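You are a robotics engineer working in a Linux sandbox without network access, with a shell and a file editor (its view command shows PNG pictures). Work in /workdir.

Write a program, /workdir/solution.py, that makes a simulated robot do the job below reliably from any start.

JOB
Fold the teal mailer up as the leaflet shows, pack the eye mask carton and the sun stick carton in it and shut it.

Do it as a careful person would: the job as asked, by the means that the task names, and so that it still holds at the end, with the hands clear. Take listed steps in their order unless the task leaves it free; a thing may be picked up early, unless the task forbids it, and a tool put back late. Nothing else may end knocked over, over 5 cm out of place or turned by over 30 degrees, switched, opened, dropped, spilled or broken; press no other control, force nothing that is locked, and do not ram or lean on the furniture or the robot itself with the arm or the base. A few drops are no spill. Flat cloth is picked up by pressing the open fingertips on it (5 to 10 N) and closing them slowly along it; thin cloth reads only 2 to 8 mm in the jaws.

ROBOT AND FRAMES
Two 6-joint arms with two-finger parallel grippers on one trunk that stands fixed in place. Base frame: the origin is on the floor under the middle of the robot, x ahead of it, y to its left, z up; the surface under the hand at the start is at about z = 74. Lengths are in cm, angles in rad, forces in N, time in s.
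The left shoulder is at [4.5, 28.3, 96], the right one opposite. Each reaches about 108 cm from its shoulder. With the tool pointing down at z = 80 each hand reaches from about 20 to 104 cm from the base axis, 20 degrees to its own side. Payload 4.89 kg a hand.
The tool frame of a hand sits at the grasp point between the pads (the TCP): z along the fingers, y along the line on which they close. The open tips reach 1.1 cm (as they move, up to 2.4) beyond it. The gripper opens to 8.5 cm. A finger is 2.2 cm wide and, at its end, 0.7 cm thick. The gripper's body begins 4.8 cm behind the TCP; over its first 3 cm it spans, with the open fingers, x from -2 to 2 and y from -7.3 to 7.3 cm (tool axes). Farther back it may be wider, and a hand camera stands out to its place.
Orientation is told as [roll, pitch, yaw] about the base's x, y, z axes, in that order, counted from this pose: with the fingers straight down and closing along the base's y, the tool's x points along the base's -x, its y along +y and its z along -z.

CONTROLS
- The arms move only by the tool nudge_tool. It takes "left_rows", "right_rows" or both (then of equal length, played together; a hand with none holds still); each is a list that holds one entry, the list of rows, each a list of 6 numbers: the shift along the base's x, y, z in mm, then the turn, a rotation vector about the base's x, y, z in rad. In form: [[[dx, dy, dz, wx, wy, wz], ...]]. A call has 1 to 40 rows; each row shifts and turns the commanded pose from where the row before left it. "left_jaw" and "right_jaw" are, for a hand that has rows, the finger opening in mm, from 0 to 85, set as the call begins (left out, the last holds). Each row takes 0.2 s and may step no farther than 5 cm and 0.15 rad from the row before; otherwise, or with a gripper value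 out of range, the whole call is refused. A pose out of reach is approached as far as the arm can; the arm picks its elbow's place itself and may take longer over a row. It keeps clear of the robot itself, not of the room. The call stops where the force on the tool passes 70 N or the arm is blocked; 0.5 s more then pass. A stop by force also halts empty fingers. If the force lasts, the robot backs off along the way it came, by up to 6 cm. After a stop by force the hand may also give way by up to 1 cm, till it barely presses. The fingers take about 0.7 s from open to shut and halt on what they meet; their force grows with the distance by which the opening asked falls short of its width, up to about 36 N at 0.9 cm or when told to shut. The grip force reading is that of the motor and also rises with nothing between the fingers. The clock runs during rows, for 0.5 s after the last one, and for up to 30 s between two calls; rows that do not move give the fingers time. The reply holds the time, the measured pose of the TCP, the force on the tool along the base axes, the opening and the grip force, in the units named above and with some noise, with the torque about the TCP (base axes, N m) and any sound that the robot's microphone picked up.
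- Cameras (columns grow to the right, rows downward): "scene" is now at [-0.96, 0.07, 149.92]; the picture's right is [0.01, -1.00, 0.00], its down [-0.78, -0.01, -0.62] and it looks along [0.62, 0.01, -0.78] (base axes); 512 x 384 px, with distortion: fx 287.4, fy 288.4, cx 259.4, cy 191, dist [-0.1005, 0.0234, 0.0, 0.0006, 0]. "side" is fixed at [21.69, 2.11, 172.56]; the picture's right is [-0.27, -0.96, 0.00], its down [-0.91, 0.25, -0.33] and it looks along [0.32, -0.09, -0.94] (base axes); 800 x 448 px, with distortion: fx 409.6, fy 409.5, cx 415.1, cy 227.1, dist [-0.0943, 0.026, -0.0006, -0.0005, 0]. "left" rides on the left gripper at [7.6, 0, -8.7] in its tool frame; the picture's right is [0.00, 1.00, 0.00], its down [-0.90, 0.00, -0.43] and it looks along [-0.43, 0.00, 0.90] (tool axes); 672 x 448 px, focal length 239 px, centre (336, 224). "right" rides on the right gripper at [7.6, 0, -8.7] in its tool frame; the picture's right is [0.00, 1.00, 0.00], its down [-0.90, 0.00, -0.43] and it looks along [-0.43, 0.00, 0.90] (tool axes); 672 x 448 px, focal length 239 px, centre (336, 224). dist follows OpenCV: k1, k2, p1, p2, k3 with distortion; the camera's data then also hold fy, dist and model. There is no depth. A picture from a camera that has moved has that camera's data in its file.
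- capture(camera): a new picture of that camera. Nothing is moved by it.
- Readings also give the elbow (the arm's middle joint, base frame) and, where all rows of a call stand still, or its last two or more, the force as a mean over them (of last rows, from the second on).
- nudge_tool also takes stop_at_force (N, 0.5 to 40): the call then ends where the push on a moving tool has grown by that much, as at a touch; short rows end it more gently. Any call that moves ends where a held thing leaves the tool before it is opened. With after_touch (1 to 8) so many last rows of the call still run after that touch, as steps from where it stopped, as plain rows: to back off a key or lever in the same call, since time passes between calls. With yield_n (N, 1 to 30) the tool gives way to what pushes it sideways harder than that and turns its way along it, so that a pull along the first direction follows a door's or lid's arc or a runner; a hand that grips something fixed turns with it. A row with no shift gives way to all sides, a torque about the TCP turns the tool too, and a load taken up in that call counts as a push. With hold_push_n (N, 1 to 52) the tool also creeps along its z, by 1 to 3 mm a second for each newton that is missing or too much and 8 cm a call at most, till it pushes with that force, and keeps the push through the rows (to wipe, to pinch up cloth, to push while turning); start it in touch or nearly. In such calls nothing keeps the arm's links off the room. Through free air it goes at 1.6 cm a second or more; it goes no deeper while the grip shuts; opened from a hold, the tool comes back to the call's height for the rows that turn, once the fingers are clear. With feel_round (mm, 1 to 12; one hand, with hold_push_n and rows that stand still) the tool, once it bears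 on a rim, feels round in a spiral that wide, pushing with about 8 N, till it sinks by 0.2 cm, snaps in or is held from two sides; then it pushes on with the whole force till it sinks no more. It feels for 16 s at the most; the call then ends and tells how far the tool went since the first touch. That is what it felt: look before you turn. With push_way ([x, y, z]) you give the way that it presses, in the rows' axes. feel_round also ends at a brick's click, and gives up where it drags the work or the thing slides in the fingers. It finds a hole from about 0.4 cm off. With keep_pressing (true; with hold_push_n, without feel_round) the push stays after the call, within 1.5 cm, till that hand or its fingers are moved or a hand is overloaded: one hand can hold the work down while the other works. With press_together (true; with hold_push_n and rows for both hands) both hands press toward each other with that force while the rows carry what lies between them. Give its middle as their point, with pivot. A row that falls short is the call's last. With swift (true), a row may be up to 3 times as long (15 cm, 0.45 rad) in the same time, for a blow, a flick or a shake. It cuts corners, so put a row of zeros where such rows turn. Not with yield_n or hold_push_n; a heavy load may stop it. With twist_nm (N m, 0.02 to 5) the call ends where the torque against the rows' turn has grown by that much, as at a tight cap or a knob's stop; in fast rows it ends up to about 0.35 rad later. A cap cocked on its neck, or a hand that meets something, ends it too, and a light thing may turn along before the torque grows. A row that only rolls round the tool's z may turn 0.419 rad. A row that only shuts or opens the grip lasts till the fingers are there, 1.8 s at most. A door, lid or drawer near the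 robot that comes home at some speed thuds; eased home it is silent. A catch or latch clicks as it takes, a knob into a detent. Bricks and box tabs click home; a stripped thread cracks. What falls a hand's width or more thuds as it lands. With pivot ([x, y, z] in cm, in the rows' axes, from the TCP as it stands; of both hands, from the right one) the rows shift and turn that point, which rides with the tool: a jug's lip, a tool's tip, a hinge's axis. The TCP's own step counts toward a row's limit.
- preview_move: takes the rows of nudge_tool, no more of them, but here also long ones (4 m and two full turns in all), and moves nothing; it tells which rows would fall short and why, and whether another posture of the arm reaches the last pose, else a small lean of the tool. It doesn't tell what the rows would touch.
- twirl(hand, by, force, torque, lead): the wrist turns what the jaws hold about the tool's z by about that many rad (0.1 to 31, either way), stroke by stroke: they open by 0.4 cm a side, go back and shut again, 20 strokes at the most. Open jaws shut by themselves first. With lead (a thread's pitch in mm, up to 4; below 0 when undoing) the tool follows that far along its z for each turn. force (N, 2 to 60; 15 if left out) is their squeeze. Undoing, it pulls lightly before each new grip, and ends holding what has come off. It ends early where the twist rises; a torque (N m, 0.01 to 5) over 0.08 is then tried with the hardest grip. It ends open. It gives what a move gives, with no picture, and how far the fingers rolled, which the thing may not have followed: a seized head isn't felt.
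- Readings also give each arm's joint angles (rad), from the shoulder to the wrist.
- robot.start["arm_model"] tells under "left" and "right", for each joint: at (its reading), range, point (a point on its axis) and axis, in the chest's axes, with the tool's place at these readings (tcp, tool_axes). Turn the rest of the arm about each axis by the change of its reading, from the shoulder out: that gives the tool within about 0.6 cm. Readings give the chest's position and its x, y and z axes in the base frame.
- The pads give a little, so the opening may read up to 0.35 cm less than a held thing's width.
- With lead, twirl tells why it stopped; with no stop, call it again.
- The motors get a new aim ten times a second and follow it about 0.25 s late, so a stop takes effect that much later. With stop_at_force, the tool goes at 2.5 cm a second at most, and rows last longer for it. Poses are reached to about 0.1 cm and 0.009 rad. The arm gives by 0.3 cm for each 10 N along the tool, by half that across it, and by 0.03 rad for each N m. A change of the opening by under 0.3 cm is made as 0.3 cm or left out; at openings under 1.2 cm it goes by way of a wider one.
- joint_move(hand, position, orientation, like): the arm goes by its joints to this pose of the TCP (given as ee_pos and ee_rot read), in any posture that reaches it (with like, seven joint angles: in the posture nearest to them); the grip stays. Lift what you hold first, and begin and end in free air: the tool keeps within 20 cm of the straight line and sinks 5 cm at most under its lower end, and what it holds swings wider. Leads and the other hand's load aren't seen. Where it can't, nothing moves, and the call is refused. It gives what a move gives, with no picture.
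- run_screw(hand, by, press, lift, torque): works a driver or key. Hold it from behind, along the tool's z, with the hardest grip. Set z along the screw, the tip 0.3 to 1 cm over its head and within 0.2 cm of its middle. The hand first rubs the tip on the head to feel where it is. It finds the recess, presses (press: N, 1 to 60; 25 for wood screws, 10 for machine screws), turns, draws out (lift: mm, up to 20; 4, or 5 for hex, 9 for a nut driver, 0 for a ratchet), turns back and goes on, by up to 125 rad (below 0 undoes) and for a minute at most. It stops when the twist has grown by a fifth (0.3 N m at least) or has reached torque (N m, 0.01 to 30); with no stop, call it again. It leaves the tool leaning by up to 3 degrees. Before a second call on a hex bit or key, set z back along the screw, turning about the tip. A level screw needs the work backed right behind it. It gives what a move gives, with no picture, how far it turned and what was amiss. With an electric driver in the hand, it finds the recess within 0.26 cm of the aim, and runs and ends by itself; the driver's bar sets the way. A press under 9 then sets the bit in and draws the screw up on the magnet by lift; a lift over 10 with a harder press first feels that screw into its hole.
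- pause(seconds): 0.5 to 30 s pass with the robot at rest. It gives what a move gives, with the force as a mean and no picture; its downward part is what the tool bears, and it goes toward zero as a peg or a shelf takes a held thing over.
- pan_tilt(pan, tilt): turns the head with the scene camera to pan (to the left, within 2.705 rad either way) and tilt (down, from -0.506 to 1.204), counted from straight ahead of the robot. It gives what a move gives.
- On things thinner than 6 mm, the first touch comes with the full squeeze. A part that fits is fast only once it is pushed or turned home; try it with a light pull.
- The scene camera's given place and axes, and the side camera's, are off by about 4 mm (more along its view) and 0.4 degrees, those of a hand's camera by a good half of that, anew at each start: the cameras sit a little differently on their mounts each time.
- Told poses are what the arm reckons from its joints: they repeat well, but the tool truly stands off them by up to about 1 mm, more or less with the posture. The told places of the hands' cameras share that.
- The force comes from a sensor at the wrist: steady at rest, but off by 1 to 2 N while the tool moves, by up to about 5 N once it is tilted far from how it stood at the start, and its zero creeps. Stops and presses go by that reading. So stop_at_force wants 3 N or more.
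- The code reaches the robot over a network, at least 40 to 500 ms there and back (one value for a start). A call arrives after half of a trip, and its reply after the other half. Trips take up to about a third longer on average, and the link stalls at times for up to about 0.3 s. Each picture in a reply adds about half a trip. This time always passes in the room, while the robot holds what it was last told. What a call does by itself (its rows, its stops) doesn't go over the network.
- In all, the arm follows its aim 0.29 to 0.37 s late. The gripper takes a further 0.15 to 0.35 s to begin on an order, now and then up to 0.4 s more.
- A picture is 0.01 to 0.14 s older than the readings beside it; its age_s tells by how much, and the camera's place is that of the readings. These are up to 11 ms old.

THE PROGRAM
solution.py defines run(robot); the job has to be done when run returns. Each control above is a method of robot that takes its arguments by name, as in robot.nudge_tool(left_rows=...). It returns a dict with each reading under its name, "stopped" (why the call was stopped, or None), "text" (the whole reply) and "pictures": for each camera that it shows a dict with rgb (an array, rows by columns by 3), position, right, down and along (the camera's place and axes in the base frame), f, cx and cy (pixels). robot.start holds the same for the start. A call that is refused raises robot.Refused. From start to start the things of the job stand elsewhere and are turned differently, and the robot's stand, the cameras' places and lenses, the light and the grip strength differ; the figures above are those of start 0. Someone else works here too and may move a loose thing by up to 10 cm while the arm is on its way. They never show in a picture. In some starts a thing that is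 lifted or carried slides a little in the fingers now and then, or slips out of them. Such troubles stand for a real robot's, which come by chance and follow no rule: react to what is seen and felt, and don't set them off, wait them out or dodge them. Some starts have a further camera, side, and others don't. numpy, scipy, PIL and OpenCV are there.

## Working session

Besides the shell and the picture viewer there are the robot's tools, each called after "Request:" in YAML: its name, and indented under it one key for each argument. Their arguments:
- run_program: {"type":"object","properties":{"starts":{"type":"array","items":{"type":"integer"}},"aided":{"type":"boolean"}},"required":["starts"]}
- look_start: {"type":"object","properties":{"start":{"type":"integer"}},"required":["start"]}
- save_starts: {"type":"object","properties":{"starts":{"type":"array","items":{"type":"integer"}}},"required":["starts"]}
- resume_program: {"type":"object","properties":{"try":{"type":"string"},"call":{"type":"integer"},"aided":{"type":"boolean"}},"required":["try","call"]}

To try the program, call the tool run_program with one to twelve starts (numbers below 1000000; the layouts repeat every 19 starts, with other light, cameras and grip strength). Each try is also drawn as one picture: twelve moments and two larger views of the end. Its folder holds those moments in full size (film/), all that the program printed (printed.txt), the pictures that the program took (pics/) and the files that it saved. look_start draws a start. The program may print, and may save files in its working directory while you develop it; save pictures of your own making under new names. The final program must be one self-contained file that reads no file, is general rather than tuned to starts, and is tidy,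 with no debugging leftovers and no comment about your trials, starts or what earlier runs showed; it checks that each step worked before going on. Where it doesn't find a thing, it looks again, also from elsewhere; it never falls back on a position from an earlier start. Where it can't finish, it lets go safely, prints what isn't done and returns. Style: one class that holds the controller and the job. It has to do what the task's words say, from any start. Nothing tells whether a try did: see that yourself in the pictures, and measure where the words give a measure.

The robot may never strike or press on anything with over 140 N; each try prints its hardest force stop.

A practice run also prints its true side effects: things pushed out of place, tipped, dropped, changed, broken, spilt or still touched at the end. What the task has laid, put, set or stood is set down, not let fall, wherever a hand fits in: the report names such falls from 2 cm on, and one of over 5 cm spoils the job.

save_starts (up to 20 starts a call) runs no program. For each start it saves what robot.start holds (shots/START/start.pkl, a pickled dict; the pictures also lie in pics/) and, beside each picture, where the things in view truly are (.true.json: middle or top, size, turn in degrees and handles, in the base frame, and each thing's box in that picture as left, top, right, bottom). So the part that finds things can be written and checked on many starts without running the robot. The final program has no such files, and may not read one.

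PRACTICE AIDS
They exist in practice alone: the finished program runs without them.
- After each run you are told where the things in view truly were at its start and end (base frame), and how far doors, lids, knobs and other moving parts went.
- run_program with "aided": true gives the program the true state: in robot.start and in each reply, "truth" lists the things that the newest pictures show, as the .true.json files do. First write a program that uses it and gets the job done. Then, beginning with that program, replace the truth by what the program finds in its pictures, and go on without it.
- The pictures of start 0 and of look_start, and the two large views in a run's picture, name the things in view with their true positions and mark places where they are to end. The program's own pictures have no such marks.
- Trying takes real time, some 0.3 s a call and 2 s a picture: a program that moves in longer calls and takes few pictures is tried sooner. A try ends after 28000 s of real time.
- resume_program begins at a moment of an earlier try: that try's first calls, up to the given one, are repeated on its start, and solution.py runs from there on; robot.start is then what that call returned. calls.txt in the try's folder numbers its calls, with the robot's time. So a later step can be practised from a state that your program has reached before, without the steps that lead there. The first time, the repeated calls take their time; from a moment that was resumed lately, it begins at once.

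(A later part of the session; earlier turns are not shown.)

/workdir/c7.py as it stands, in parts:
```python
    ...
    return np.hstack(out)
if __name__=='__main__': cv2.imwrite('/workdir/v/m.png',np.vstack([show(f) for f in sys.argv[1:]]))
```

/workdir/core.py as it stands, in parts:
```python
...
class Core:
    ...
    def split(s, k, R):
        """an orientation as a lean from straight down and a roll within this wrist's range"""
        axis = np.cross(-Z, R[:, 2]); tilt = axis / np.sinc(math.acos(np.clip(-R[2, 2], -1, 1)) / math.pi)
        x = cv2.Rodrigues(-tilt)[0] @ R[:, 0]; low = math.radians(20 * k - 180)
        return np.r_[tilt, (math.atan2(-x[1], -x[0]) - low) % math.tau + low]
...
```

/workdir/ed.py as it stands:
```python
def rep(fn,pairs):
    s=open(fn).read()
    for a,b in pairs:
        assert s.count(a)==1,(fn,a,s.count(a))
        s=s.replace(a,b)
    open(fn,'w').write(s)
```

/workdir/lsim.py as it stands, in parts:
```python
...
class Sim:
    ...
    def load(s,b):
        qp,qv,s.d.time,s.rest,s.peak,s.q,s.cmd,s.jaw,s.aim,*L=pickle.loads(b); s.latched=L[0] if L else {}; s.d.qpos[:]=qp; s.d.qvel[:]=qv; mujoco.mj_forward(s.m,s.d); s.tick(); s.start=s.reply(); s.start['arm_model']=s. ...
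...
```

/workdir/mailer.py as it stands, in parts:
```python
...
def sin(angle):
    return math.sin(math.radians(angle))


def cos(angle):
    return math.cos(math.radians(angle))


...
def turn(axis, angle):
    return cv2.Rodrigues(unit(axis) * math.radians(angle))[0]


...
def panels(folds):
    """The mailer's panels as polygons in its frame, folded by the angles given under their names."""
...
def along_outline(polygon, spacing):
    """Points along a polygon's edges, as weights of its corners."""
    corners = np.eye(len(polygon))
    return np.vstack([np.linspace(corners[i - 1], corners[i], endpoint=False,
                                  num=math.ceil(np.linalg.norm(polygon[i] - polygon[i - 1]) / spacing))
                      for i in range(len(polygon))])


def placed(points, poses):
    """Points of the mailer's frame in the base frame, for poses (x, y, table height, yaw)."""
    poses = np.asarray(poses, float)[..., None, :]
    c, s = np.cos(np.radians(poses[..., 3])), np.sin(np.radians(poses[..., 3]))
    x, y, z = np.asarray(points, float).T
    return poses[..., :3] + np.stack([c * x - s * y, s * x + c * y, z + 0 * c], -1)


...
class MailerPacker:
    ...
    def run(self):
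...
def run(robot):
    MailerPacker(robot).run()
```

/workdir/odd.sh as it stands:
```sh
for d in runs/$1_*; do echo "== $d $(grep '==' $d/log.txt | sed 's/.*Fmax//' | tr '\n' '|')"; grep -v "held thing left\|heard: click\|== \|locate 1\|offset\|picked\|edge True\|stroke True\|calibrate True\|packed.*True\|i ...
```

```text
truly, parts that move: teal mailer right inner wall turns from 90 (shut) to 0 (open) degrees: -0 at the start, -0 to 108.6 on the way, 91 at the end; teal mailer right wall top turns from 90 (shut) to 0 (open) degrees: -0 at the start, -0 to 98.8 on the way, 88.3 at the end; teal mailer right outer wall turns from 90 (shut) to 0 (open) degrees: -0 at the start, -0 to 90.3 on the way, 89.5 at the end; teal mailer right back ear turns from 90 (shut) to 0 (open) degrees: 0 at the start, -9.3 to 147.9 on the way, 89.4 at the end; teal mailer right lid wing turns from 90 (shut) to 0 (open) degrees: 0 at the start, 0 to 163.7 on the way, 96.2 at the end; teal mailer right front ear turns from 90 (shut) to 0 (open) degrees: -0 at the start, -7.6 to 147.1 on the way, 89.4 at the end; teal mailer left inner wall turns from 90 (shut) to 0 (open) degrees: -0 at the start, -0 to 108.2 on the way, 84.4 at the end; teal mailer left front ear turns from 90 (shut) to 0 (open) degrees: -0 at the start, -7.6 to 147 on the way, 89.4 at the end
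The mailer is folded, packed and shut.

start 125: the program ran to its end; ended at 580 s after 251 calls; force stops 0; side effects: none; picture: runs/050_start125/film.png
truly, at the start (base frame, cm): teal mailer middle [56.4, -11.7, 74.1], turned -60.0 degrees; eye mask carton middle [51.0, 23.1, 74.9], turned -39.0 degrees; teal mailer inside top [56.7, -11.5, 74.3], turned -60.0 degrees; sun stick carton middle [48.5, -44.9, 74.9], turned 70.0 degrees; teal mailer left lid wing middle [64.7, 5.0, 74.1], turned to 0.0 degrees (shut 90.0, open 0.0); teal mailer right front ear middle [55.2, -25.1, 74.1], turned to -0.0 degrees (shut 90.0, open 0.0); teal mailer right inner wall middle [65.7, -28.0, 74.1], turned to -0.0 degrees (shut 90.0, open 0.0); teal mailer right wall top middle [64.1, -25.2, 74.1], turned to -0.0 degrees (shut 90.0, open 0.0); teal mailer left back ear middle [57.6, 1.8, 74.1], turned to 0.0 degrees (shut 90.0, open 0.0); teal mailer right outer wall middle [62.5, -22.3, 74.1], turned to -0.0 degrees (shut 90.0, open 0.0); pink rugby ball middle [72.5, 27.0, 79.6], turned 93.0 degrees; teal mailer lid middle [69.9, -3.9, 74.1], turned to -0.0 degrees (shut 90.0, open 0.0); teal mailer tuck flap middle [76.2, -0.3, 74.1], turned to -0.0 degrees (shut 90.0, open 0.0); teal mailer back wall middle [63.2, -7.8, 74.1], turned to -0.0 degrees (shut 90.0, open 0.0); teal mailer left outer wall middle [50.3, -1.0, 74.1], turned to -0.0 degrees (shut 90.0, open 0.0); teal mailer left wall top middle [48.7, 1.9, 74.1], turned to -0.0 degrees (shut 90.0, open 0.0)
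truly, at the end (base frame, cm): teal mailer middle [48.1, -0.2, 74.1], turned -90.0 degrees; eye mask carton middle [47.8, 0.0, 75.2], turned -91.0 degrees; teal mailer inside top [48.5, -0.2, 74.3], turned -90.0 degrees; teal mailer left wall top middle [48.2, 8.8, 80.1], turned to 90.3 degrees (shut 90.0, open 0.0); teal mailer right wall top middle [48.0, -9.3, 80.1], turned to 88.4 degrees (shut 90.0, open 0.0); teal mailer left lid wing middle [48.3, 7.7, 77.7], turned to 97.0 degrees (shut 90.0, open 0.0); teal mailer left outer wall middle [48.2, 9.1, 77.1], turned to 89.5 degrees (shut 90.0, open 0.0); teal mailer left back ear middle [50.9, 8.8, 76.9], turned to 89.4 degrees (shut 90.0, open 0.0); teal mailer left inner wall middle [48.2, 8.4, 77.2], turned to 89.0 degrees (shut 90.0, open 0.0); teal mailer right back ear middle [50.7, -9.3, 76.9], turned to 89.4 degrees (shut 90.0, open 0.0); teal mailer right lid wing middle [48.2, -8.2, 77.7], turned to 96.4 degrees (shut 90.0, open 0.0); teal mailer left front ear middle [45.3, 8.8, 77.0], turned to 89.4 degrees (shut 90.0, open 0.0); teal mailer right outer wall middle [48.0, -9.6, 77.1], turned to 89.5 degrees (shut 90.0, open 0.0); teal mailer right inner wall middle [48.0, -8.9, 77.2], turned to 90.9 degrees (shut 90.0, open 0.0); teal mailer lid middle [48.1, -0.2, 79.8], turned to 91.5 degrees (shut 90.0, open 0.0); teal mailer right front ear middle [45.2, -9.2, 77.0], turned to 89.4 degrees (shut 90.0, open 0.0)
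truly, parts that move: teal mailer left lid wing turns from 90 (shut) to 0 (open) degrees: 0 at the start, 0 to 163.7 on the way, 97 at the end; teal mailer right front ear turns from 90 (shut) to 0 (open) degrees: -0 at the start, -7.5 to 146.3 on the way, 89.4 at the end; teal mailer right inner wall turns from 90 (shut) to 0 (open) degrees: -0 at the start, -0 to 107.9 on the way, 90.9 at the end; teal mailer right wall top turns from 90 (shut) to 0 (open) degrees: -0 at the start, -0 to 98.8 on the way, 88.4 at the end; teal mailer left back ear turns from 90 (shut) to 0 (open) degrees: 0 at the start, -6.7 to 147.2 on the way, 89.4 at the end; teal mailer right outer wall turns from 90 (shut) to 0 (open) degrees: -0 at the start, -0 to 90.4 on the way, 89.5 at the end; teal mailer lid turns from 90 (shut) to 0 (open) degrees: -0 at the start, -35.7 to 91.5 on the way, 91.5 at the end; teal mailer tuck flap turns from 90 (shut) to 0 (open) degrees: -0 at the start, -0 to 103.1 on the way, 88 at the end
The mailer is folded, packed and shut.
```

```bash
cd /workdir; ls runs/050_start125 runs/050_start125/film; ls runs/050_start125/pics | grep png | tail -14; cat runs/050_start125/printed.txt
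```

```text
runs/050_start125:
calls.txt
film
film.png
pics
printed.txt
solution.py

runs/050_start125/film:
00_0s.png
01_24s.png
02_55s.png
03_82s.png
04_105s.png
05_138s.png
06_188s.png
07_236s.png
08_295s.png
09_367s.png
10_479s.png
11_580s.png
244_left.png
245_right.png
248_left.png
252_left.png
254_left.png
260_left.png
262_right.png
264_right.png
268_right.png
270_right.png
277_left.png
278_right.png
296_left.png
297_right.png
The mailer is folded, packed and shut.
```

View /workdir/runs/050_start125/film.png

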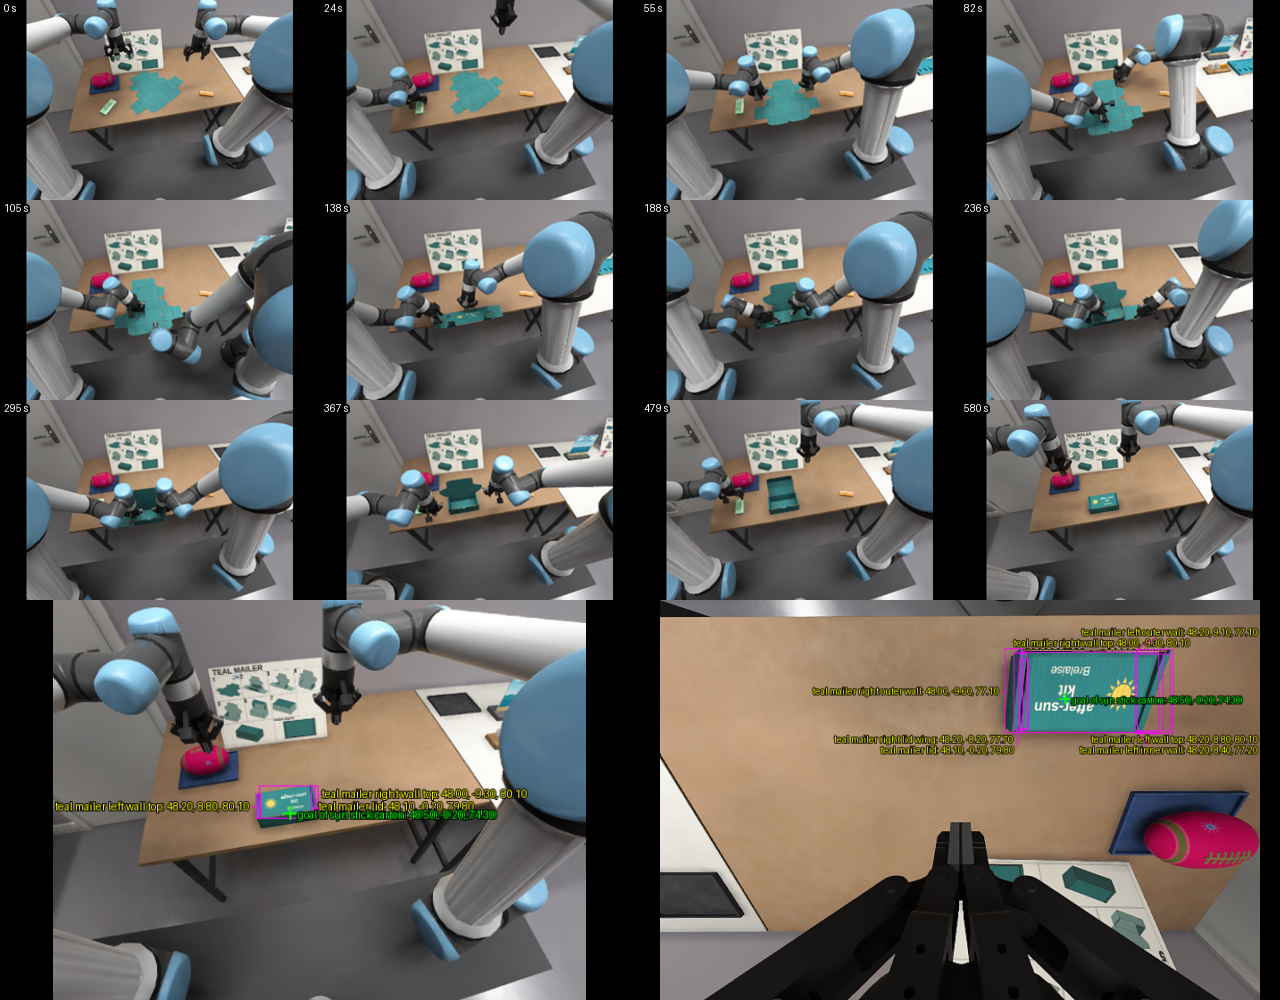

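```bash
cd /workdir; python -c "
import cv2,numpy as np
d='runs/050_start125/pics/'
im=[cv2.imread(d+n) for n in ('268_right.png','270_right.png','277_left.png','278_right.png')]
cv2.imwrite('v/m.png',np.vstack([np.hstack(im[:2]),np.hstack(im[2:])]))"; ls runs/050_start125/pics | grep png | tr '\n' ' '
```

```text
000_left.png 000_right.png 000_scene.png 000_side.png 003_left.png 004_right.png 008_left.png 013_left.png 019_left.png 021_left.png 023_right.png 035_left.png 036_right.png 038_left.png 039_right.png 050_left.png 051_right.png 068_left.png 069_right.png 092_left.png 094_right.png 113_left.png 114_right.png 137_left.png 138_right.png 172_left.png 173_right.png 204_left.png 205_right.png 244_left.png 245_right.png 248_left.png 252_left.png 254_left.png 260_left.png 262_right.png 264_right.png 268_right.png 270_right.png 277_left.png 278_right.png 296_left.png 297_right.png 
```

View /workdir/v/m.png

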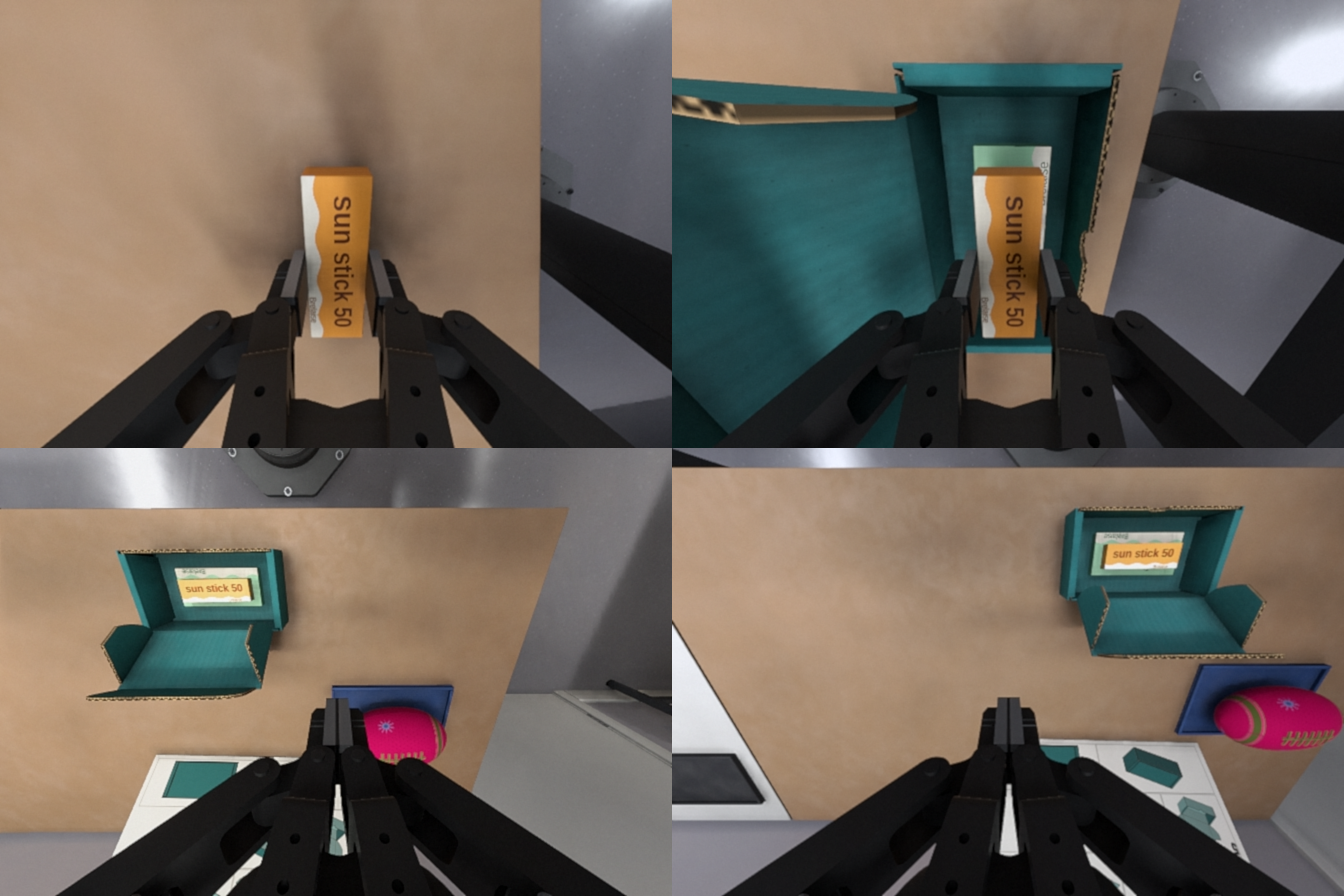

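```bash
cd /workdir; mkdir -p old/050; cp mailer.py p?.py old/050/; cat lrun.py; wc -l lsim.py; sed -n 1,140p lsim.py | cut -c1-260
```

```text
import sys,os,time,pickle; sys.path.insert(0,'/workdir')
import lsim,dev
s=int(sys.argv[1]); first=int(sys.argv[2]) if len(sys.argv)>2 else 0; last=int(sys.argv[3]) if len(sys.argv)>3 else 99
os.makedirs(f'/workdir/l/{s}',exist_ok=True); os.chdir(f'/workdir/l/{s}'); t=time.time(); r=lsim.Sim(s); st=None
if first: st='state%d.pkl'%(first-1); r.load(pickle.load(open(st,'rb'))[1])
dev.run(r,st,first,last); print('real %.0f s'%(time.time()-t)); r.render(); r.render(-60,50); r.save(f'/workdir/v/l{s}.png',2)
199 lsim.py
"""Rough local model of the mailer and two floating grippers, with a mock of the robot's calls."""
import mujoco, pickle, math, time, json, glob
import numpy as np, cv2
from scipy.spatial.transform import Rotation as Rot
from kin import Arm
R0=np.diag([-1.,1,-1])
class Refused(Exception): pass
def f(v): return ' '.join('%.5f'%(x/100) for x in np.ravel(v))
class Sim:
    Refused=Refused
    def __init__(s,start=14,pose=None,mu=.36,creep=1.,cartons=None,wedge=True):
        st=pickle.load(open(f'/workdir/shots/{start}/start.pkl','rb')); T={}
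        for fn in glob.glob(f'/workdir/shots/{start}/pics/*.true.json'):
            for t in json.load(open(fn))['things']: T[t['name']]=t
        s.edge={0:38,1:48,2:43,3:38,4:48,5:53,6:48,7:48,8:43,9:58,10:43,11:38,12:53,13:38,14:43,15:53,16:53,17:53,18:48}[start]
        s.ball=np.array([s.edge+34.5,{0:37,1:42,2:37,3:32,4:42,5:42,6:37,7:37,8:37,9:37,10:42,11:27,12:37,13:27,14:42,15:27,16:27,17:32,18:37}[start],79.6])
        pose=pose or (*T['teal mailer']['centre'][:2],T['teal mailer']['yaw'])
        s.meshes=[]; s.crease={}; s.creep=creep
        CARD=f'priority="2" friction="{mu} .001 .0001" contype="1" conaffinity="7" rgba=".31 .6 .585 1" density="170"'
        def mesh(pts,attr,name=''):
            n='m%d'%len(s.meshes); s.meshes.append(f'<mesh name="{n}" vertex="{f(pts)}"/>')
            return f'<geom type="mesh" mesh="{n}" {attr} '+(f'name="{name}"' if name else '')+'/>'
        def slab(poly,attr=CARD): return mesh([(x,y,z) for x,y in poly for z in (-.15,.15)],attr)
        def rect(x0,x1,y0,y1,attr=CARD): return f'<geom type="box" pos="{f([(x0+x1)/2,(y0+y1)/2,0])}" size="{f([abs(x1-x0)/2,abs(y1-y0)/2,.15])}" {attr}/>'
        def panel(name,piv,ax,w,geo,kids=''):
            s.crease[name]=w
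            return f'<body name="{name}"><joint name="{name}" pos="{f([*piv,0])}" axis="{ax[0]} {ax[1]} 0" range="-100 {139 if name in ("F","B") else 175}" armature="2e-5" damping="{w*2e-4}" frictionloss="{w*7e-4}" solreflimit=".004 1" solimplimit=".95 .99 .00
        def ear(n,sx,sy): return panel(n,(8.98*sx,0),(0,-sx),5.3,slab([(x*sx,y*sy) for x,y in [(9,5.3),(13.2,5.3),(13.5,5.6),(13.5,9),(11,10.55),(9,10.65)]]))
        def wing(n,sx): return panel(n,(8.2*sx,0),(0,-sx),8.5,slab([(x*sx,y) for x,y in [(8.22,11.15),(10,11.65),(12,13.5),(13.2,15.2),(13.2,17.5),(11.5,18.8),(8.22,19.7)]]))
        def side(n,sx):
            inner=panel(n+'i',(15.9*sx,0),(0,-sx),9.3,slab([(15.9*sx,4.6),(15.9*sx,-4.6),(21.62*sx,4.35),(21.62*sx,-4.35)])+rect(21.6*sx,21.87*sx,-.8,.8,CARD))
            return panel(n+'o',(9.32*sx,0),(0,-sx),10,rect(9.32*sx,15.23*sx,-5.05,5.05),panel(n+'t',(15.23*sx,0),(0,-sx),9.3,rect(15.23*sx,15.9*sx,-4.65,4.65),inner))
        base=rect(-8.42,8.42,-4.9,4.9)+''.join(rect(8.42*k,9.3*k,1.1*j,4.9*j) for k in(1,-1) for j in(1,-1))+''.join(rect(8.95*k,9.3*k,-1.1,1.1) for k in (1,-1))
        front=panel('F',(0,-4.9),(-1,0),18,rect(-9,-1.1,-4.9,-10.82)+rect(1.1,9,-4.9,-10.82)+rect(-1.1,1.1,-4.9,-9.8),ear('RFe',1,-1)+ear('LFe',-1,-1))
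        tuck=panel('tuck',(0,20.27),(1,0),15.6,slab([(x*k,y) for k in(1,-1) for x,y in [(7.8,20.27),(7.8,23.5),(7.2,24.9),(5.8,25.52)]]))
        lid=panel('lid',(0,10.82),(1,0),16.4,rect(-8.2,8.2,10.82,20.27),tuck+wing('Rw',1)+wing('Lw',-1))
        back=panel('B',(0,4.9),(1,0),18,rect(-9,9,4.9,10.82),lid+ear('RBe',1,1)+ear('LBe',-1,1))
        box=f'<body name="base" pos="{f([pose[0],pose[1],74.15])}" euler="0 0 {pose[2]}"><freejoint/>{base}{front}{back}{side("R",1)}{side("L",-1)}</body>'
        hands=''; eq=''; act=''
        for h,ct,ca in (('left',2,5),('right',4,3)):
            G=f'friction=".9 .005 .0001" contype="{ct}" conaffinity="{ca}" rgba=".15 .15 .16 1" density="300"'
            def bx(c,sz,n,e='0 0 0'): return f'<geom name="{h}_{n}" type="box" pos="{f(c)}" size="{f(sz)}" euler="{e}" {G}/>'
            g=bx((0,0,-6.5),(2,2.2,1.7),'palm')+mesh([(x*i,y*j,z) for x,y,z in[(2,3,-6),(2,4.2,-8.4),(3.7,2,-8.6),(2,3.7,-11),(3.7,2,-11)] for i in(1,-1) for j in(1,-1)],G,h+'_body')
            g+=f'<geom name="{h}_neck" type="cylinder" pos="{f([0,0,-15])}" size=".039 .05" {G}/>'+bx((8.1,0,-9.7),(1.4,1.6,1.6),'cam','0 -25.5 0')+bx((5,0,-11.3),(2,1,.4),'arm','0 -25.5 0')+bx((-4.2,0,-9.6),(1.2,1.6,2.1),'box')
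            for k,n in ((1,'a'),(-1,'b')):
                def uv(u,v): return (k*(4.25+u-5.02),1.1-v+3.36)
                pts=lambda L,w:[(x,*uv(u,v)) for u,v in L for x in(w,-w)]
                backp=pts([(.65,.5),(1.3,.8),(1.3,3.9),(.65,3.9)],1.0); knuck=pts([(.1,3.9),(1.5,3.9),(3,4.6),(3.1,5.4),(.3,5.1)],1.35)
                fol=mesh(backp+knuck,G,f'{h}_{n}knuck') if wedge else mesh(backp,G,f'{h}_{n}back')+mesh(knuck,G,f'{h}_{n}knuck')
                y,z=uv(.34,1.875); fol+=bx((0,y,z),(1.1,.34,1.875),n+'pad').replace('.15 .15 .16','.2 .2 .2')
                y,z=uv(2.57,5.1)
                fol+=f'<body pos="{f([0,y,z])}"><joint name="{h}{n}3" axis="{k} 0 0" armature=".001"/>{bx((0,-k*.3,-2.5),(.9,.6,2.9),n+"coupler",f"{-k*7.4} 0 0")}</body>'
                g+=f'<body pos="{f([0,k*1.32,-7.76])}" gravcomp="1"><joint name="{h}{n}1" axis="{k} 0 0" armature=".004" damping=".6"/>{bx((0,k*1.85,2.2),(1.9,.6,2.9),n+"link",f"{-k*40} 0 0")}<body pos="{f([0,k*3.7,4.4])}"><joint name="{h}{n}2" axis="{k} 0 0" 
                eq+=f'<joint joint1="{h}{n}2" joint2="{h}{n}1" polycoef="0 -1 0 0 0"/><joint joint1="{h}{n}3" joint2="{h}{n}1" polycoef="0 1.0 0 0 0"/>'
            eq+=f'<joint joint1="{h}b1" joint2="{h}a1"/>'
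            act+=f'<position name="{h}" joint="{h}a1" kp="50" forcerange="-3.8 3.8"/>'
            hands+=f'<body name="{h}" gravcomp="1"><freejoint name="{h}"/><inertial pos="0 0 0" mass="3" diaginertia=".03 .03 .03"/><body gravcomp="1">{g}</body></body>'
        cs=''
        for i,(n,sz,col) in enumerate((('eye mask carton',(5.75,2.6,.9),'.65 .8 .64'),('sun stick carton',(4.75,1.5,.9),'.81 .6 .33'))):
            p=cartons[i] if cartons else (*T[n]['centre'][:2],T[n]['yaw'])
            cs+=f'<body name="{n}" pos="{f([p[0],p[1],74.9])}" euler="0 0 {p[2]}"><freejoint/><geom type="box" size="{f(sz)}" mass=".04" priority="1" friction=".6" condim="4" contype="1" conaffinity="7" rgba="{col} 1"/></body>'
        xml=f'''<mujoco><option timestep=".001" integrator="implicitfast" cone="elliptic" impratio="10"/>
<default><geom solref=".004 1" solimp=".98 .998 .0005"/><equality solref=".003 1" solimp=".99 .999 .001"/></default><asset>{"".join(s.meshes)}</asset><worldbody>
<geom name="table" type="box" pos="{f([s.edge+35,s.ball[1]-38.6,73])}" size=".35 .6 .01" conaffinity="7" rgba=".75 .6 .45 1"/>
<geom name="ball" type="ellipsoid" pos="{f(s.ball)}" size=".052 .088 .052" conaffinity="7" rgba=".9 .1 .4 1"/>
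<geom name="stand" type="box" pos="{f([s.ball[0],s.ball[1],74.4])}" size=".08 .115 .005" conaffinity="7" rgba=".1 .1 .4 1"/>
<geom name="leaflet" type="box" pos="{f([s.edge+55,0,87.3])}" euler="0 30 0" size=".003 .22 .155" conaffinity="7" rgba="1 1 1 1"/>
{box}{hands}{cs}</worldbody><equality>{eq}</equality><actuator>{act}</actuator></mujoco>'''
        s.m=m=mujoco.MjModel.from_xml_string(xml); s.d=d=mujoco.MjData(m)
        s.names=list(s.crease); s.jid=np.array([m.joint(n).id for n in s.names]); s.qa=m.jnt_qposadr[s.jid]; s.w=np.array([s.crease[n] for n in s.names])
        s.rest=np.zeros(len(s.w)); s.peak=np.zeros(len(s.w))
        s.arm={h:Arm(st['arm_model'][h]) for h in('left','right')}; s.q={h:s.arm[h].q0.copy() for h in s.arm}
        s.cmd={}; s.jaw={}; s.force={}; s.aim={}
        for h in s.arm:
            s.cmd[h]=(np.array(st[h+'_ee_pos']),R0.copy()); s.jaw[h]=85; s.aim[h]=0.; a=m.joint(h).qposadr[0]
            d.qpos[a:a+3]=s.cmd[h][0]/100; d.qpos[a+3:a+7]=(0,0,1,0); s.force[h]=np.zeros(3); k=m.joint(h).dofadr[0]
            m.dof_damping[k:k+3]=120; m.dof_damping[k+3:k+6]=2.5
        s.camerr={h:np.random.default_rng(start*2+(h=='left')).normal(size=3)*.2 for h in s.arm}; s.latched={}; s.heard=''; s.st=st; s.touch={}; s.warn={}; s.film=[]; mujoco.mj_forward(m,d); s.start=s.reply(); s.start['arm_model']=st['arm_model']; s.start['pic
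    def state(s): return pickle.dumps((s.d.qpos.copy(),s.d.qvel.copy(),s.d.time,s.rest,s.peak,s.q,s.cmd,s.jaw,s.aim,s.latched))
    def load(s,b):
        qp,qv,s.d.time,s.rest,s.peak,s.q,s.cmd,s.jaw,s.aim,*L=pickle.loads(b); s.latched=L[0] if L else {}; s.d.qpos[:]=qp; s.d.qvel[:]=qv; mujoco.mj_forward(s.m,s.d); s.tick(); s.start=s.reply(); s.start['arm_model']=s.st['arm_model']; s.start['pictures']={}
    def pose(s,h): b=s.d.body(h); return b.xpos*100,b.xmat.reshape(3,3).copy()
    def tick(s):
        m,d=s.m,s.d; th=np.degrees(d.qpos[s.qa]); s.peak=np.maximum(s.peak,abs(th))
        el=np.maximum(13,s.peak-.52*(s.peak-9)-np.clip(s.peak-100,0,40)*.08)
        s.rest=np.clip(s.rest,th-el,th+el)
        s.rest+=np.sign(th)*np.maximum(0,.60*abs(th)-np.sign(th)*s.rest)*(abs(th)>25)*.01/4*s.creep
        Mx=s.w*np.interp(s.peak,[0,13,90,140],[.011,.011,.008,.008])
        m.jnt_stiffness[s.jid]=Mx/np.radians(el); m.qpos_spring[s.qa]=np.radians(s.rest)
        for h in s.arm:
            t=math.atan2(3.7,4.4)-math.asin((s.jaw[h]/20-.55-(.3 if s.jaw[h]==0 else 0))/5.75); s.aim[h]+=np.clip(t-s.aim[h],-.012,.012); d.actuator(h).ctrl=s.aim[h]
        for i in range(5):
            for h in s.arm:
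                p,R=s.pose(h); F=(s.cmd[h][0]-p)*np.array([18,18,26]); W=cv2.Rodrigues(s.cmd[h][1]@R.T)[0][:,0]*33
                d.body(h).xfrc_applied=np.r_[F,W]; s.force[h]=-F
            mujoco.mj_step(m,d,2)
        for side in 'RL':
            A=[th[s.names.index(side+c)] for c in 'oti']
            if not s.latched.get(side) and abs(A[0]-90)<4 and abs(A[1]-90)<9 and abs(A[1]+A[2]-180)<2:
                s.latched[side]=A; s.heard='heard: click'
        for side,A in s.latched.items():
            for c,a in zip('oti',A): m.jnt_range[m.joint(side+c).id]=np.radians([a-.3,a+.3])
        if round(d.time*100)%5==0:
            F=np.zeros(6)
            for i in range(d.ncon):
                c=d.contact[i]; n=[m.geom(g).name or m.body(m.geom_bodyid[g]).name for g in (c.geom1,c.geom2)]
                if any(k.startswith(('left_','right_')) for k in n) or 'stand' in n or 'leaflet' in n:
                    mujoco.mj_contactForce(m,d,i,F); k='~'.join(sorted(n))
                    if F[0]>.02: s.touch[k]=max(s.touch.get(k,0),F[0])
    def links(s,h):
        p,R,P,A=s.arm[h].fk(s.q[h]); z=R[:,2]; a=A[1]*np.sign(A[1]@(P[1]-P[0]))
        el=P[2]+a*((P[1]-P[2])@a)
        return [(P[1],el,6),(el,P[2],6.3),(P[2],P[3],4.5),(P[3]-a*4,P[4],4.2),(P[4]-(p-z*24.2-P[4])*.5,p-z*24.2,4.2),(p-z*28,p-z*10,4.2)]
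    def check(s):
        L={h:s.links(h) for h in s.arm}; t=np.linspace(0,1,9)[:,None]
        S={h:(np.vstack([a+(b-a)*t for a,b,r in L[h]]),np.repeat([r for a,b,r in L[h]],9)) for h in L}
        def put(k,v,lim):
            if v<lim: s.warn[k]=min(s.warn.get(k,99),v)
        put('arms',(np.linalg.norm(S['left'][0][:,None]-S['right'][0],axis=2)-S['left'][1][:,None]-S['right'][1]).min(),3)
        for h,(P,r) in S.items():
            q=P-s.ball; q[:,1]=np.maximum(0,abs(q[:,1])-3.6); put(h+' ball',(np.linalg.norm(q,axis=1)-r-5.2).min(),3)
            put(h+' table',(P[:,2]-74-r).min(),1.5)
            put(h+' bar',(np.hypot(np.maximum(0,P[18:,0]-18),np.maximum(0,P[18:,2]-81))-r[18:]).min(),3)
            put(h+' leaflet',((s.edge+47+(np.minimum(P[:,2],101)-74)*.58-P[:,0])*.87+np.maximum(0,P[:,2]-101)-r).min(),3)
            a=s.arm[h]; put(h+' joint%d'%np.argmin(np.minimum(s.q[h]-a.rng[:,0],a.rng[:,1]-s.q[h])),np.minimum(s.q[h]-a.rng[:,0],a.rng[:,1]-s.q[h]).min(),.12)
            put(h+' wrist',abs(math.sin(s.q[h][4])),.25)
    def nudge_tool(s,left_rows=None,right_rows=None,left_jaw=None,right_jaw=None,stop_at_force=None,**kw):
        rows={h:np.array(r[0],float) for h,r in(('left',left_rows),('right',right_rows)) if r}
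        for h,j in(('left',left_jaw),('right',right_jaw)):
            if j is not None:
                if h not in rows or not 0<=j<=85: raise Refused('jaw')
                s.jaw[h]=j
        n={len(r) for r in rows.values()}; assert len(n)==1 and max(n)<=40
        for r in rows.values(): assert np.linalg.norm(r[:,:3],axis=1).max()<=50.01 and np.linalg.norm(r[:,3:],axis=1).max()<=.1501
        stop=None; f0=dict(s.force)
        for i in range(n.pop()):
            k=20 if not stop_at_force else max(20,int(max(np.linalg.norm(r[i,:3]) for r in rows.values())*4))
            for j in range(k):
                for h,r in rows.items(): s.cmd[h]=(s.cmd[h][0]+r[i,:3]/10/k,cv2.Rodrigues(r[i,3:]/k)[0]@s.cmd[h][1])
                s.tick()
```

```bash
cd /workdir; ls shots; ls shots/0 shots/0/pics; cat tab.py | head -30
```

```text
0
1
10
11
12
13
14
15
16
17
18
2
3
4
5
6
7
8
9
shots/0:
pics
start.pkl

shots/0/pics:
000_left.json
000_left.png
000_left.true.json
000_right.json
000_right.png
000_right.true.json
000_scene.json
000_scene.png
000_scene.true.json
000_side.json
000_side.png
000_side.true.json
import json,pickle,glob,numpy as np
allp={}
for i in range(19):
    T={}
    for f in glob.glob(f'shots/{i}/pics/*.true.json'):
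        for t in json.load(open(f))['things']: T[t['name']]=t
    s=pickle.load(open(f'shots/{i}/start.pkl','rb'))
    m=T['teal mailer']; ins=T.get('teal mailer inside')
    fw=T.get('teal mailer front wall') 
    lid=T.get('teal mailer lid',m)
    c=np.array(m['centre']); d=np.array(lid['centre'])-c
    a=np.degrees(np.arctan2(d[1],d[0]))
    print(i,m['centre'],m['size'],m['yaw'],'lid dir %.0f'%a,'| eye',T['eye mask carton']['centre'],T['eye mask carton']['yaw'],T['eye mask carton']['size'],'| sun',T['sun stick carton']['centre'],T['sun stick carton']['yaw'],T['sun stick carton']['size'],'| ball',T.get('pink rugby ball',{}).get('centre'), list(s['pictures']), s['chest position'])
    y=np.radians(m['yaw']); R=np.array([[np.cos(y),np.sin(y),0],[-np.sin(y),np.cos(y),0],[0,0,1]])
    for n,t in T.items():
        if 'pivot' in t:
            allp.setdefault(n,[]).append(np.r_[R@(np.array(t['centre'])-c),R@(np.array(t['pivot'])-c),R@np.array(t['axis']), R@(np.array(t['handles'][0])-c) if 'handles' in t else [0,0,0]])
        elif n=='teal mailer inside': allp.setdefault(n,[]).append(np.r_[R@(np.array(t['top'])-c),t['size']])
        else: allp.setdefault(n,[]).append(np.zeros(1))
np.set_printoptions(precision=2,suppress=True,linewidth=200)
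for n,v in allp.items(): print(n,len(v),np.mean(v,0),np.std(v,0).max())
```

```bash
cd /workdir; sed -n 140,199p lsim.py | cut -c1-330; python - <<'E'
import json,glob,numpy as np
E={0:38,1:48,2:43,3:38,4:48,5:53,6:48,7:48,8:43,9:58,10:43,11:38,12:53,13:38,14:43,15:53,16:53,17:53,18:48}
B={0:37,1:42,2:37,3:32,4:42,5:42,6:37,7:37,8:37,9:37,10:42,11:27,12:37,13:27,14:42,15:27,16:27,17:32,18:37}
for i in range(19):
    T={}
    for f in glob.glob(f'shots/{i}/pics/*.true.json'):
        for t in json.load(open(f))['things']: T[t['name']]=t
    m=T['teal mailer']; y=np.radians(m['yaw']); mid=np.array(m['centre'][:2])+7.35*np.array([-np.sin(y),np.cos(y)])
    f=lambda t:'%5.1f %5.1f %4.0f'%(t['centre'][0]-E[i],t['centre'][1],t['yaw'])
    print('%2d'%i,E[i],B[i],'| m',f(m),'mid %5.1f %5.1f'%(mid[0]-E[i],mid[1]),'| eye',f(T['eye mask carton']),'| sun',f(T['sun stick carton']))
E
```

```text
                s.tick()
                for h,r in rows.items():
                    F=s.force[h]+r[i,:3]/10/k*120
                    if np.linalg.norm(F)>70 or stop_at_force and np.linalg.norm(F-f0[h])>stop_at_force: stop='force'
                if stop: break
            for h in rows:
                s.q[h],ok=s.arm[h].ik(*s.cmd[h],s.q[h])
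                if not ok: s.warn[h+' reach']=0
            s.check()
            if stop:
                for h in s.arm: s.cmd[h]=s.pose(h)
                break
        for j in range(50): s.tick()
        return s.reply(stop)
    def pause(s,seconds):
        for j in range(int(seconds*100)): s.tick()
        return s.reply()
    def pan_tilt(s,**k): return s.reply()
    def capture(s,camera):
        p,R=s.pose(camera); eye=p+R@(7.6,0,-8.7); A=np.array([[0,1,0],[-.902,0,-.431],[-.431,0,.902]])@R.T; W,H=672,448
        u,v=np.meshgrid((np.arange(W)-336)/239,(np.arange(H)-224)/239); D=np.c_[u.ravel(),v.ravel(),np.ones(W*H)]@A; D/=np.linalg.norm(D,axis=1)[:,None]
        gid=np.zeros(W*H,np.int32); dist=np.zeros(W*H); N=np.zeros(W*H*3); g=s.m.geom(camera+'_cam').id,s.m.geom(camera+'_arm').id
        for i in g: s.m.geom_group[i]=3
        mujoco.mj_multiRay(s.m,s.d,eye/100,D.ravel(),np.array([1,1,1,0,0,0],np.uint8),1,-1,gid,dist,N,W*H,3.)
        for i in g: s.m.geom_group[i]=0
        sh=.6+.4*np.abs(N.reshape(-1,3)@(.2,.3,.93)); im=(np.where(gid[:,None]>=0,s.m.geom_rgba[gid,:3]*sh[:,None],.45).reshape(H,W,3)*255).astype(np.uint8)
        return dict(truth=s.truth(),pictures={camera:dict(rgb=im,position=eye+R@s.camerr[camera],right=A[0],down=A[1],along=A[2],f=239,cx=336,cy=224)},text='',stopped=None)
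    def angles(s): return dict(zip(s.names,np.degrees(s.d.qpos[s.qa])))
    def truth(s):
        from lib1 import SHORT
        out=[]; A=s.angles()
        for n,b in(('teal mailer','base'),('eye mask carton',)*2,('sun stick carton',)*2):
            R=s.d.body(b).xmat.reshape(3,3); out.append(dict(name=n,centre=list((s.d.body(b).xpos*100).round(2)),yaw=round(math.degrees(math.atan2(R[1,0],R[0,0])),1),tilt=round(math.degrees(math.acos(min(1,R[2,2]))))))
        return out+[dict(name=k,now=A[v]) for k,v in SHORT.items()]
    def reply(s,stop=None):
        r=dict(clock=s.d.time,stopped=stop,text=s.heard,truth=s.truth(),pictures={}); s.heard=''
        for h in s.arm:
            p,R=s.pose(h); r[h+'_ee_pos']=list(p); r[h+'_ee_rot']=list(Rot.from_matrix(R@R0.T).as_euler('xyz')); r[h+'_force']=list(s.force[h])
            r[h+'_width']=round(max(0,2*(5.75*math.sin(math.atan2(3.7,4.4)-s.d.joint(h+'a1').qpos[0])+.55)),2); r[h+'_grip_force']=abs(s.d.actuator(h).force[0])*9.5
            q=s.q[h]; r[h+'_joint angles']=[q[0],q[1],0,*q[2:]]
        return r
    def report(s,tag=''):
        b=s.truth()[0]
        odd={k:v for k,v in s.touch.items() if any(w in k for w in('table','ball','stand','leaflet','cam','box','body','palm','neck','carton')) and not('pad~table' in k) and not ('carton' in k and 'pad' in k) or k.count('left_')+k.count('right_')==2}
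        print('##',tag,' '.join('%s=%.0f'%kv for kv in s.angles().items() if abs(kv[1])>1.5 and kv[0] in('F','B','lid','tuck')),'|',' '.join('%s:%.1f'%(k.replace('left_','l.').replace('right_','r.'),v) for k,v in odd.items()),'|',' '.join('!%s %.2f'%kv for kv in s.warn.items()))
        s.touch={}; s.warn={}
    def render(s,az=-120,el=25,at=(0,0,6),span=34,W=400,H=300,tag=''):
        b=s.d.body('base'); yaw=math.atan2(b.xmat[3],b.xmat[0]); A=Rot.from_euler('z',yaw).as_matrix()
        c=np.array([b.xpos[0],b.xpos[1],.74])+A@np.array(at)/100; a,e=math.radians(az),math.radians(el)
        v=A@np.array([math.cos(a)*math.cos(e),math.sin(a)*math.cos(e),math.sin(e)]); rt=np.cross([0,0,1],v); rt/=np.linalg.norm(rt); up=np.cross(v,rt)
        xs=(np.arange(W)-W/2)*span/100/W; ys=(H/2-np.arange(H))*span/100/W
        D=(xs[None,:,None]*rt+ys[:,None,None]*up-v*.42).reshape(-1,3); D/=np.linalg.norm(D,axis=1)[:,None]
        gid=np.zeros(W*H,np.int32); dist=np.zeros(W*H); N=np.zeros(W*H*3)
        mujoco.mj_multiRay(s.m,s.d,c+v*.42,D.ravel(),None,1,-1,gid,dist,N,W*H,3.)
        N=N.reshape(-1,3); L=v*.6+np.array([0,0,.6])+rt*.4; sh=.45+.55*np.abs(N@L)/np.linalg.norm(L)
        im=np.where(gid[:,None]>=0,s.m.geom_rgba[gid,:3]*sh[:,None],.85).reshape(H,W,3); g=np.where(gid>=0,s.m.geom_bodyid[gid],-1).reshape(H,W)
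        im[1:][g[1:]!=g[:-1]]*=.45; im[:,1:][g[:,1:]!=g[:,:-1]]*=.45
        im=(im*255).astype(np.uint8)[:,:,::-1].copy(); cv2.putText(im,str(tag),(4,14),0,.45,(0,0,200),1); s.film.append(im); return im
    def save(s,fn='/workdir/v/l.png',cols=4):
        F=s.film+[np.zeros_like(s.film[0])]*(-len(s.film)%cols); cv2.imwrite(fn,np.vstack([np.hstack(F[i:i+cols]) for i in range(0,len(F),cols)])); s.film=[]
 0 38 37 | m  30.3   2.4  125 mid  24.3  -1.8 | eye  10.5  26.8 -162 | sun  14.5 -31.4 -165
 1 48 42 | m  23.2   5.0 -137 mid  28.2  -0.4 | eye  11.2  28.2  -80 | sun  29.7 -28.8   35
 2 43 37 | m  15.1  -1.4  -44 mid  20.2   3.9 | eye  11.2  27.3  145 | sun  19.9 -26.7 -152
 3 38 32 | m  15.3 -21.0  -67 mid  22.1 -18.1 | eye  13.3  33.3   -8 | sun   7.8 -44.2  111
 4 48 42 | m  17.5   7.4 -172 mid  18.5   0.1 | eye  12.9  43.0  121 | sun  12.9 -28.6   55
 5 53 42 | m  22.2   5.3 -147 mid  26.2  -0.9 | eye  11.3  45.2 -180 | sun  10.7 -21.7  166
 6 48 37 | m  15.1  -7.5  -54 mid  21.0  -3.2 | eye  16.4  24.6 -125 | sun  13.1 -32.4  -82
 7 48 37 | m  21.6  -5.8 -110 mid  28.5  -8.3 | eye  20.9  29.2   60 | sun   9.0 -31.0  -38
 8 43 37 | m  20.5  -6.2  164 mid  18.5 -13.3 | eye   9.2  21.9 -156 | sun  32.3 -36.8  -71
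 9 58 37 | m  14.7  -9.8 -108 mid  21.7 -12.1 | eye  15.1  42.1   43 | sun  23.5 -34.3   25
10 43 42 | m  18.4   7.7 -122 mid  24.6   3.8 | eye  12.8  42.4  -90 | sun  18.1 -20.5  124
11 38 27 | m  18.4 -11.7  -60 mid  24.8  -8.0 | eye  13.0  23.1  -39 | sun  10.5 -44.9   70
12 53 37 | m  18.8  -4.5  169 mid  17.4 -11.7 | eye  10.0  34.2  137 | sun  28.1 -37.5  -47
13 38 27 | m  13.2 -19.4  -92 mid  20.5 -19.7 | eye  11.0  17.3  -15 | sun  19.0 -57.5  -48
14 43 42 | m  16.4   0.8  -94 mid  23.7   0.3 | eye  12.9  38.1  100 | sun   8.2 -26.7  -87
15 53 27 | m  16.0 -10.8  -95 mid  23.3 -11.4 | eye  16.5  27.0 -154 | sun  22.8 -37.8   -8
16 53 27 | m  19.7 -27.8  -26 mid  22.9 -21.2 | eye  18.6  14.6   73 | sun  11.9 -45.6   39
17 53 32 | m  16.3  -3.1 -104 mid  23.4  -4.9 | eye  18.0  24.7 -160 | sun  20.3 -31.8  -47
18 48 37 | m  14.7  -9.4 -131 mid  20.2 -14.2 | eye  13.3  14.1  -65 | sun  16.2 -38.2  -22
```

```bash
cd /workdir; python - <<'E'
from ed import rep
rep('lsim.py',[("cartons=None,wedge=True):","cartons=None,wedge=True,edge=None,bally=None):"),
("        pose=pose or","        if edge: s.edge=edge; s.ball=np.array([edge+34.5,bally,79.6])\n        pose=pose or")])
E
cat > lrand.py <<'E'
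"""random layouts in lsim: python lrand.py first_seed last_seed [last_step]"""
import sys,os,time,io,contextlib; sys.path.insert(0,'/workdir')
import numpy as np, cv2
import lsim,dev
from mailer import *
def layout(seed):
    R=np.random.default_rng(1000+seed)
    out=np.vstack([along_outline(p,.7)@p for p in panels({})]); fill=np.vstack([out*f+np.array([0,3,0])*(1-f) for f in (1,.8,.6,.3)])
    while 1:
        edge=R.choice([38,43,48,53,58],p=[.22,.22,.22,.22,.12]); by=R.choice([27,32,37,42]); tc=by-38.6
        yaw=R.uniform(-180,180); mid=np.array([edge+R.uniform(17,29),tc+R.uniform(-13,6)])
        c=mid-7.35*np.array([-sin(yaw),cos(yaw)]); P=placed(fill,[*c,74,yaw])[:,:2]
        if P[:,0].min()<edge-1 or P[:,0].max()>edge+46.5: continue
        if np.any((abs(P[:,0]-edge-34.5)<9)&(abs(P[:,1]-by)<12.5)): continue
        for _ in range(200):
            C=[(edge+R.uniform(9,21),mid[1]+R.uniform(22,52),R.uniform(-180,180)),(edge+R.uniform(8,33),mid[1]-R.uniform(20,40),R.uniform(-180,180))]
            ok=C[0][1]<46 and C[1][1]>tc-50 and C[0][1]<tc+50
            for (x,y,a),(L,W) in zip(C,((11.5,5.2),(9.5,3))):
                gap=lambda Q:np.linalg.norm(np.maximum(abs((Q-(x,y))@turn(Z,a)[:2,:2])-(L/2,W/2),0),axis=1).min()
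                st=np.array([(edge+34.5+i,by+j) for i in np.linspace(-8,8,9) for j in np.linspace(-11.5,11.5,12)])
                ok&=gap(P)>2.5 and gap(st)>2.5
            if ok: return dict(edge=int(edge),bally=int(by),pose=(*c,yaw),cartons=C)
if __name__=='__main__':
  last=int(sys.argv[3]) if len(sys.argv)>3 else 1
  for seed in range(int(sys.argv[1]),int(sys.argv[2])+1):
    L=layout(seed); os.makedirs(f'/workdir/l/r{seed}',exist_ok=True); os.chdir(f'/workdir/l/r{seed}'); t=time.time()
    r=lsim.Sim(seed%19,**L); f=io.StringIO(); dev.Dev.quiet=True
    with contextlib.redirect_stdout(f):
        try: dev.run(r,None,0,last)
        except Exception as e: import traceback; traceback.print_exc(file=f)
    T=f.getvalue(); open('log.txt','w').write(T)
    print(seed,'e%d b%d (%.0f %.0f %.0f)'%(L['edge'],L['bally'],L['pose'][0]-L['edge'],*L['pose'][1:]),'OK' if 'is folded' in T else 'FAIL '+T.strip().split('\n')[-1][:70],'strokes',T.count('stroke True'),T.count('stroke False'),'aside',T.count('aside '),'stops',T.count('STOP'),' '.join(l.split('|',1)[1].strip() for l in T.split('\n') if l.startswith('##')).replace('| |','')[:150],'%.0fs'%(time.time()-t),flush=True)
E
export OMP_NUM_THREADS=1 OPENBLAS_NUM_THREADS=1; (timeout 560 python lrand.py 0 11 > l/ra.txt 2>&1 &) ; timeout 560 python lrand.py 12 23 > l/rb.txt 2>&1; sleep 10; cat l/ra.txt l/rb.txt
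```

```text
0 e38 b37 (19 -6 -79) OK strokes 2 0 aside 0 stops 0 | 14s
1 e48 b42 (21 -5 -112) OK strokes 2 0 aside 1 stops 0 | 18s
2 e43 b42 (29 -3 89) OK strokes 3 0 aside 1 stops 0 | 26s
3 e38 b37 (25 -8 -2) OK strokes 2 0 aside 0 stops 0 | 15s
4 e53 b27 (19 -14 -135) OK strokes 2 0 aside 1 stops 0 | 16s
5 e38 b42 (18 5 -77) OK strokes 2 0 aside 0 stops 0 | 15s
6 e43 b27 (13 -12 -73) OK strokes 2 0 aside 1 stops 0 | 19s
7 e38 b37 (25 -8 51) OK strokes 3 0 aside 0 stops 0 | 21s
8 e43 b42 (15 9 -108) OK strokes 2 0 aside 0 stops 0 | 14s
9 e38 b37 (23 -3 -159) OK strokes 2 0 aside 0 stops 0 | 14s
10 e53 b37 (20 -19 -33) OK strokes 2 0 aside 1 stops 0 | 15s
11 e43 b37 (25 -2 -29) OK strokes 2 0 aside 0 stops 0 | 16s
12 e43 b27 (20 -15 -94) OK strokes 2 0 aside 1 stops 0 | 17s
13 e53 b32 (29 -10 62) OK strokes 3 0 aside 0 stops 0 | 25s
14 e43 b37 (31 1 124) OK strokes 3 0 aside 0 stops 0 | 20s
15 e43 b32 (24 -24 51) OK strokes 3 0 aside 0 stops 0 | 21s
16 e43 b42 (18 -6 -53) OK strokes 2 0 aside 0 stops 0 | 14s
17 e38 b32 (25 -13 141) OK strokes 3 0 aside 1 stops 0 | 24s
18 e53 b32 (17 -12 -76) OK strokes 2 0 aside 0 stops 0 | 15s
19 e53 b32 (11 -11 -83) OK strokes 2 0 aside 1 stops 0 | 16s
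20 e48 b42 (22 -1 -153) OK strokes 2 0 aside 0 stops 0 | 15s
21 e58 b27 (31 -18 73) OK strokes 3 0 aside 1 stops 0 | !left reach 0.00 !left joint2 -1.50 !left table -9.09 26s
22 e53 b42 (29 -5 104) OK strokes 3 0 aside 0 stops 0 | 20s
23 e53 b27 (14 -15 -122) OK strokes 2 0 aside 0 stops 0 | 14s
```

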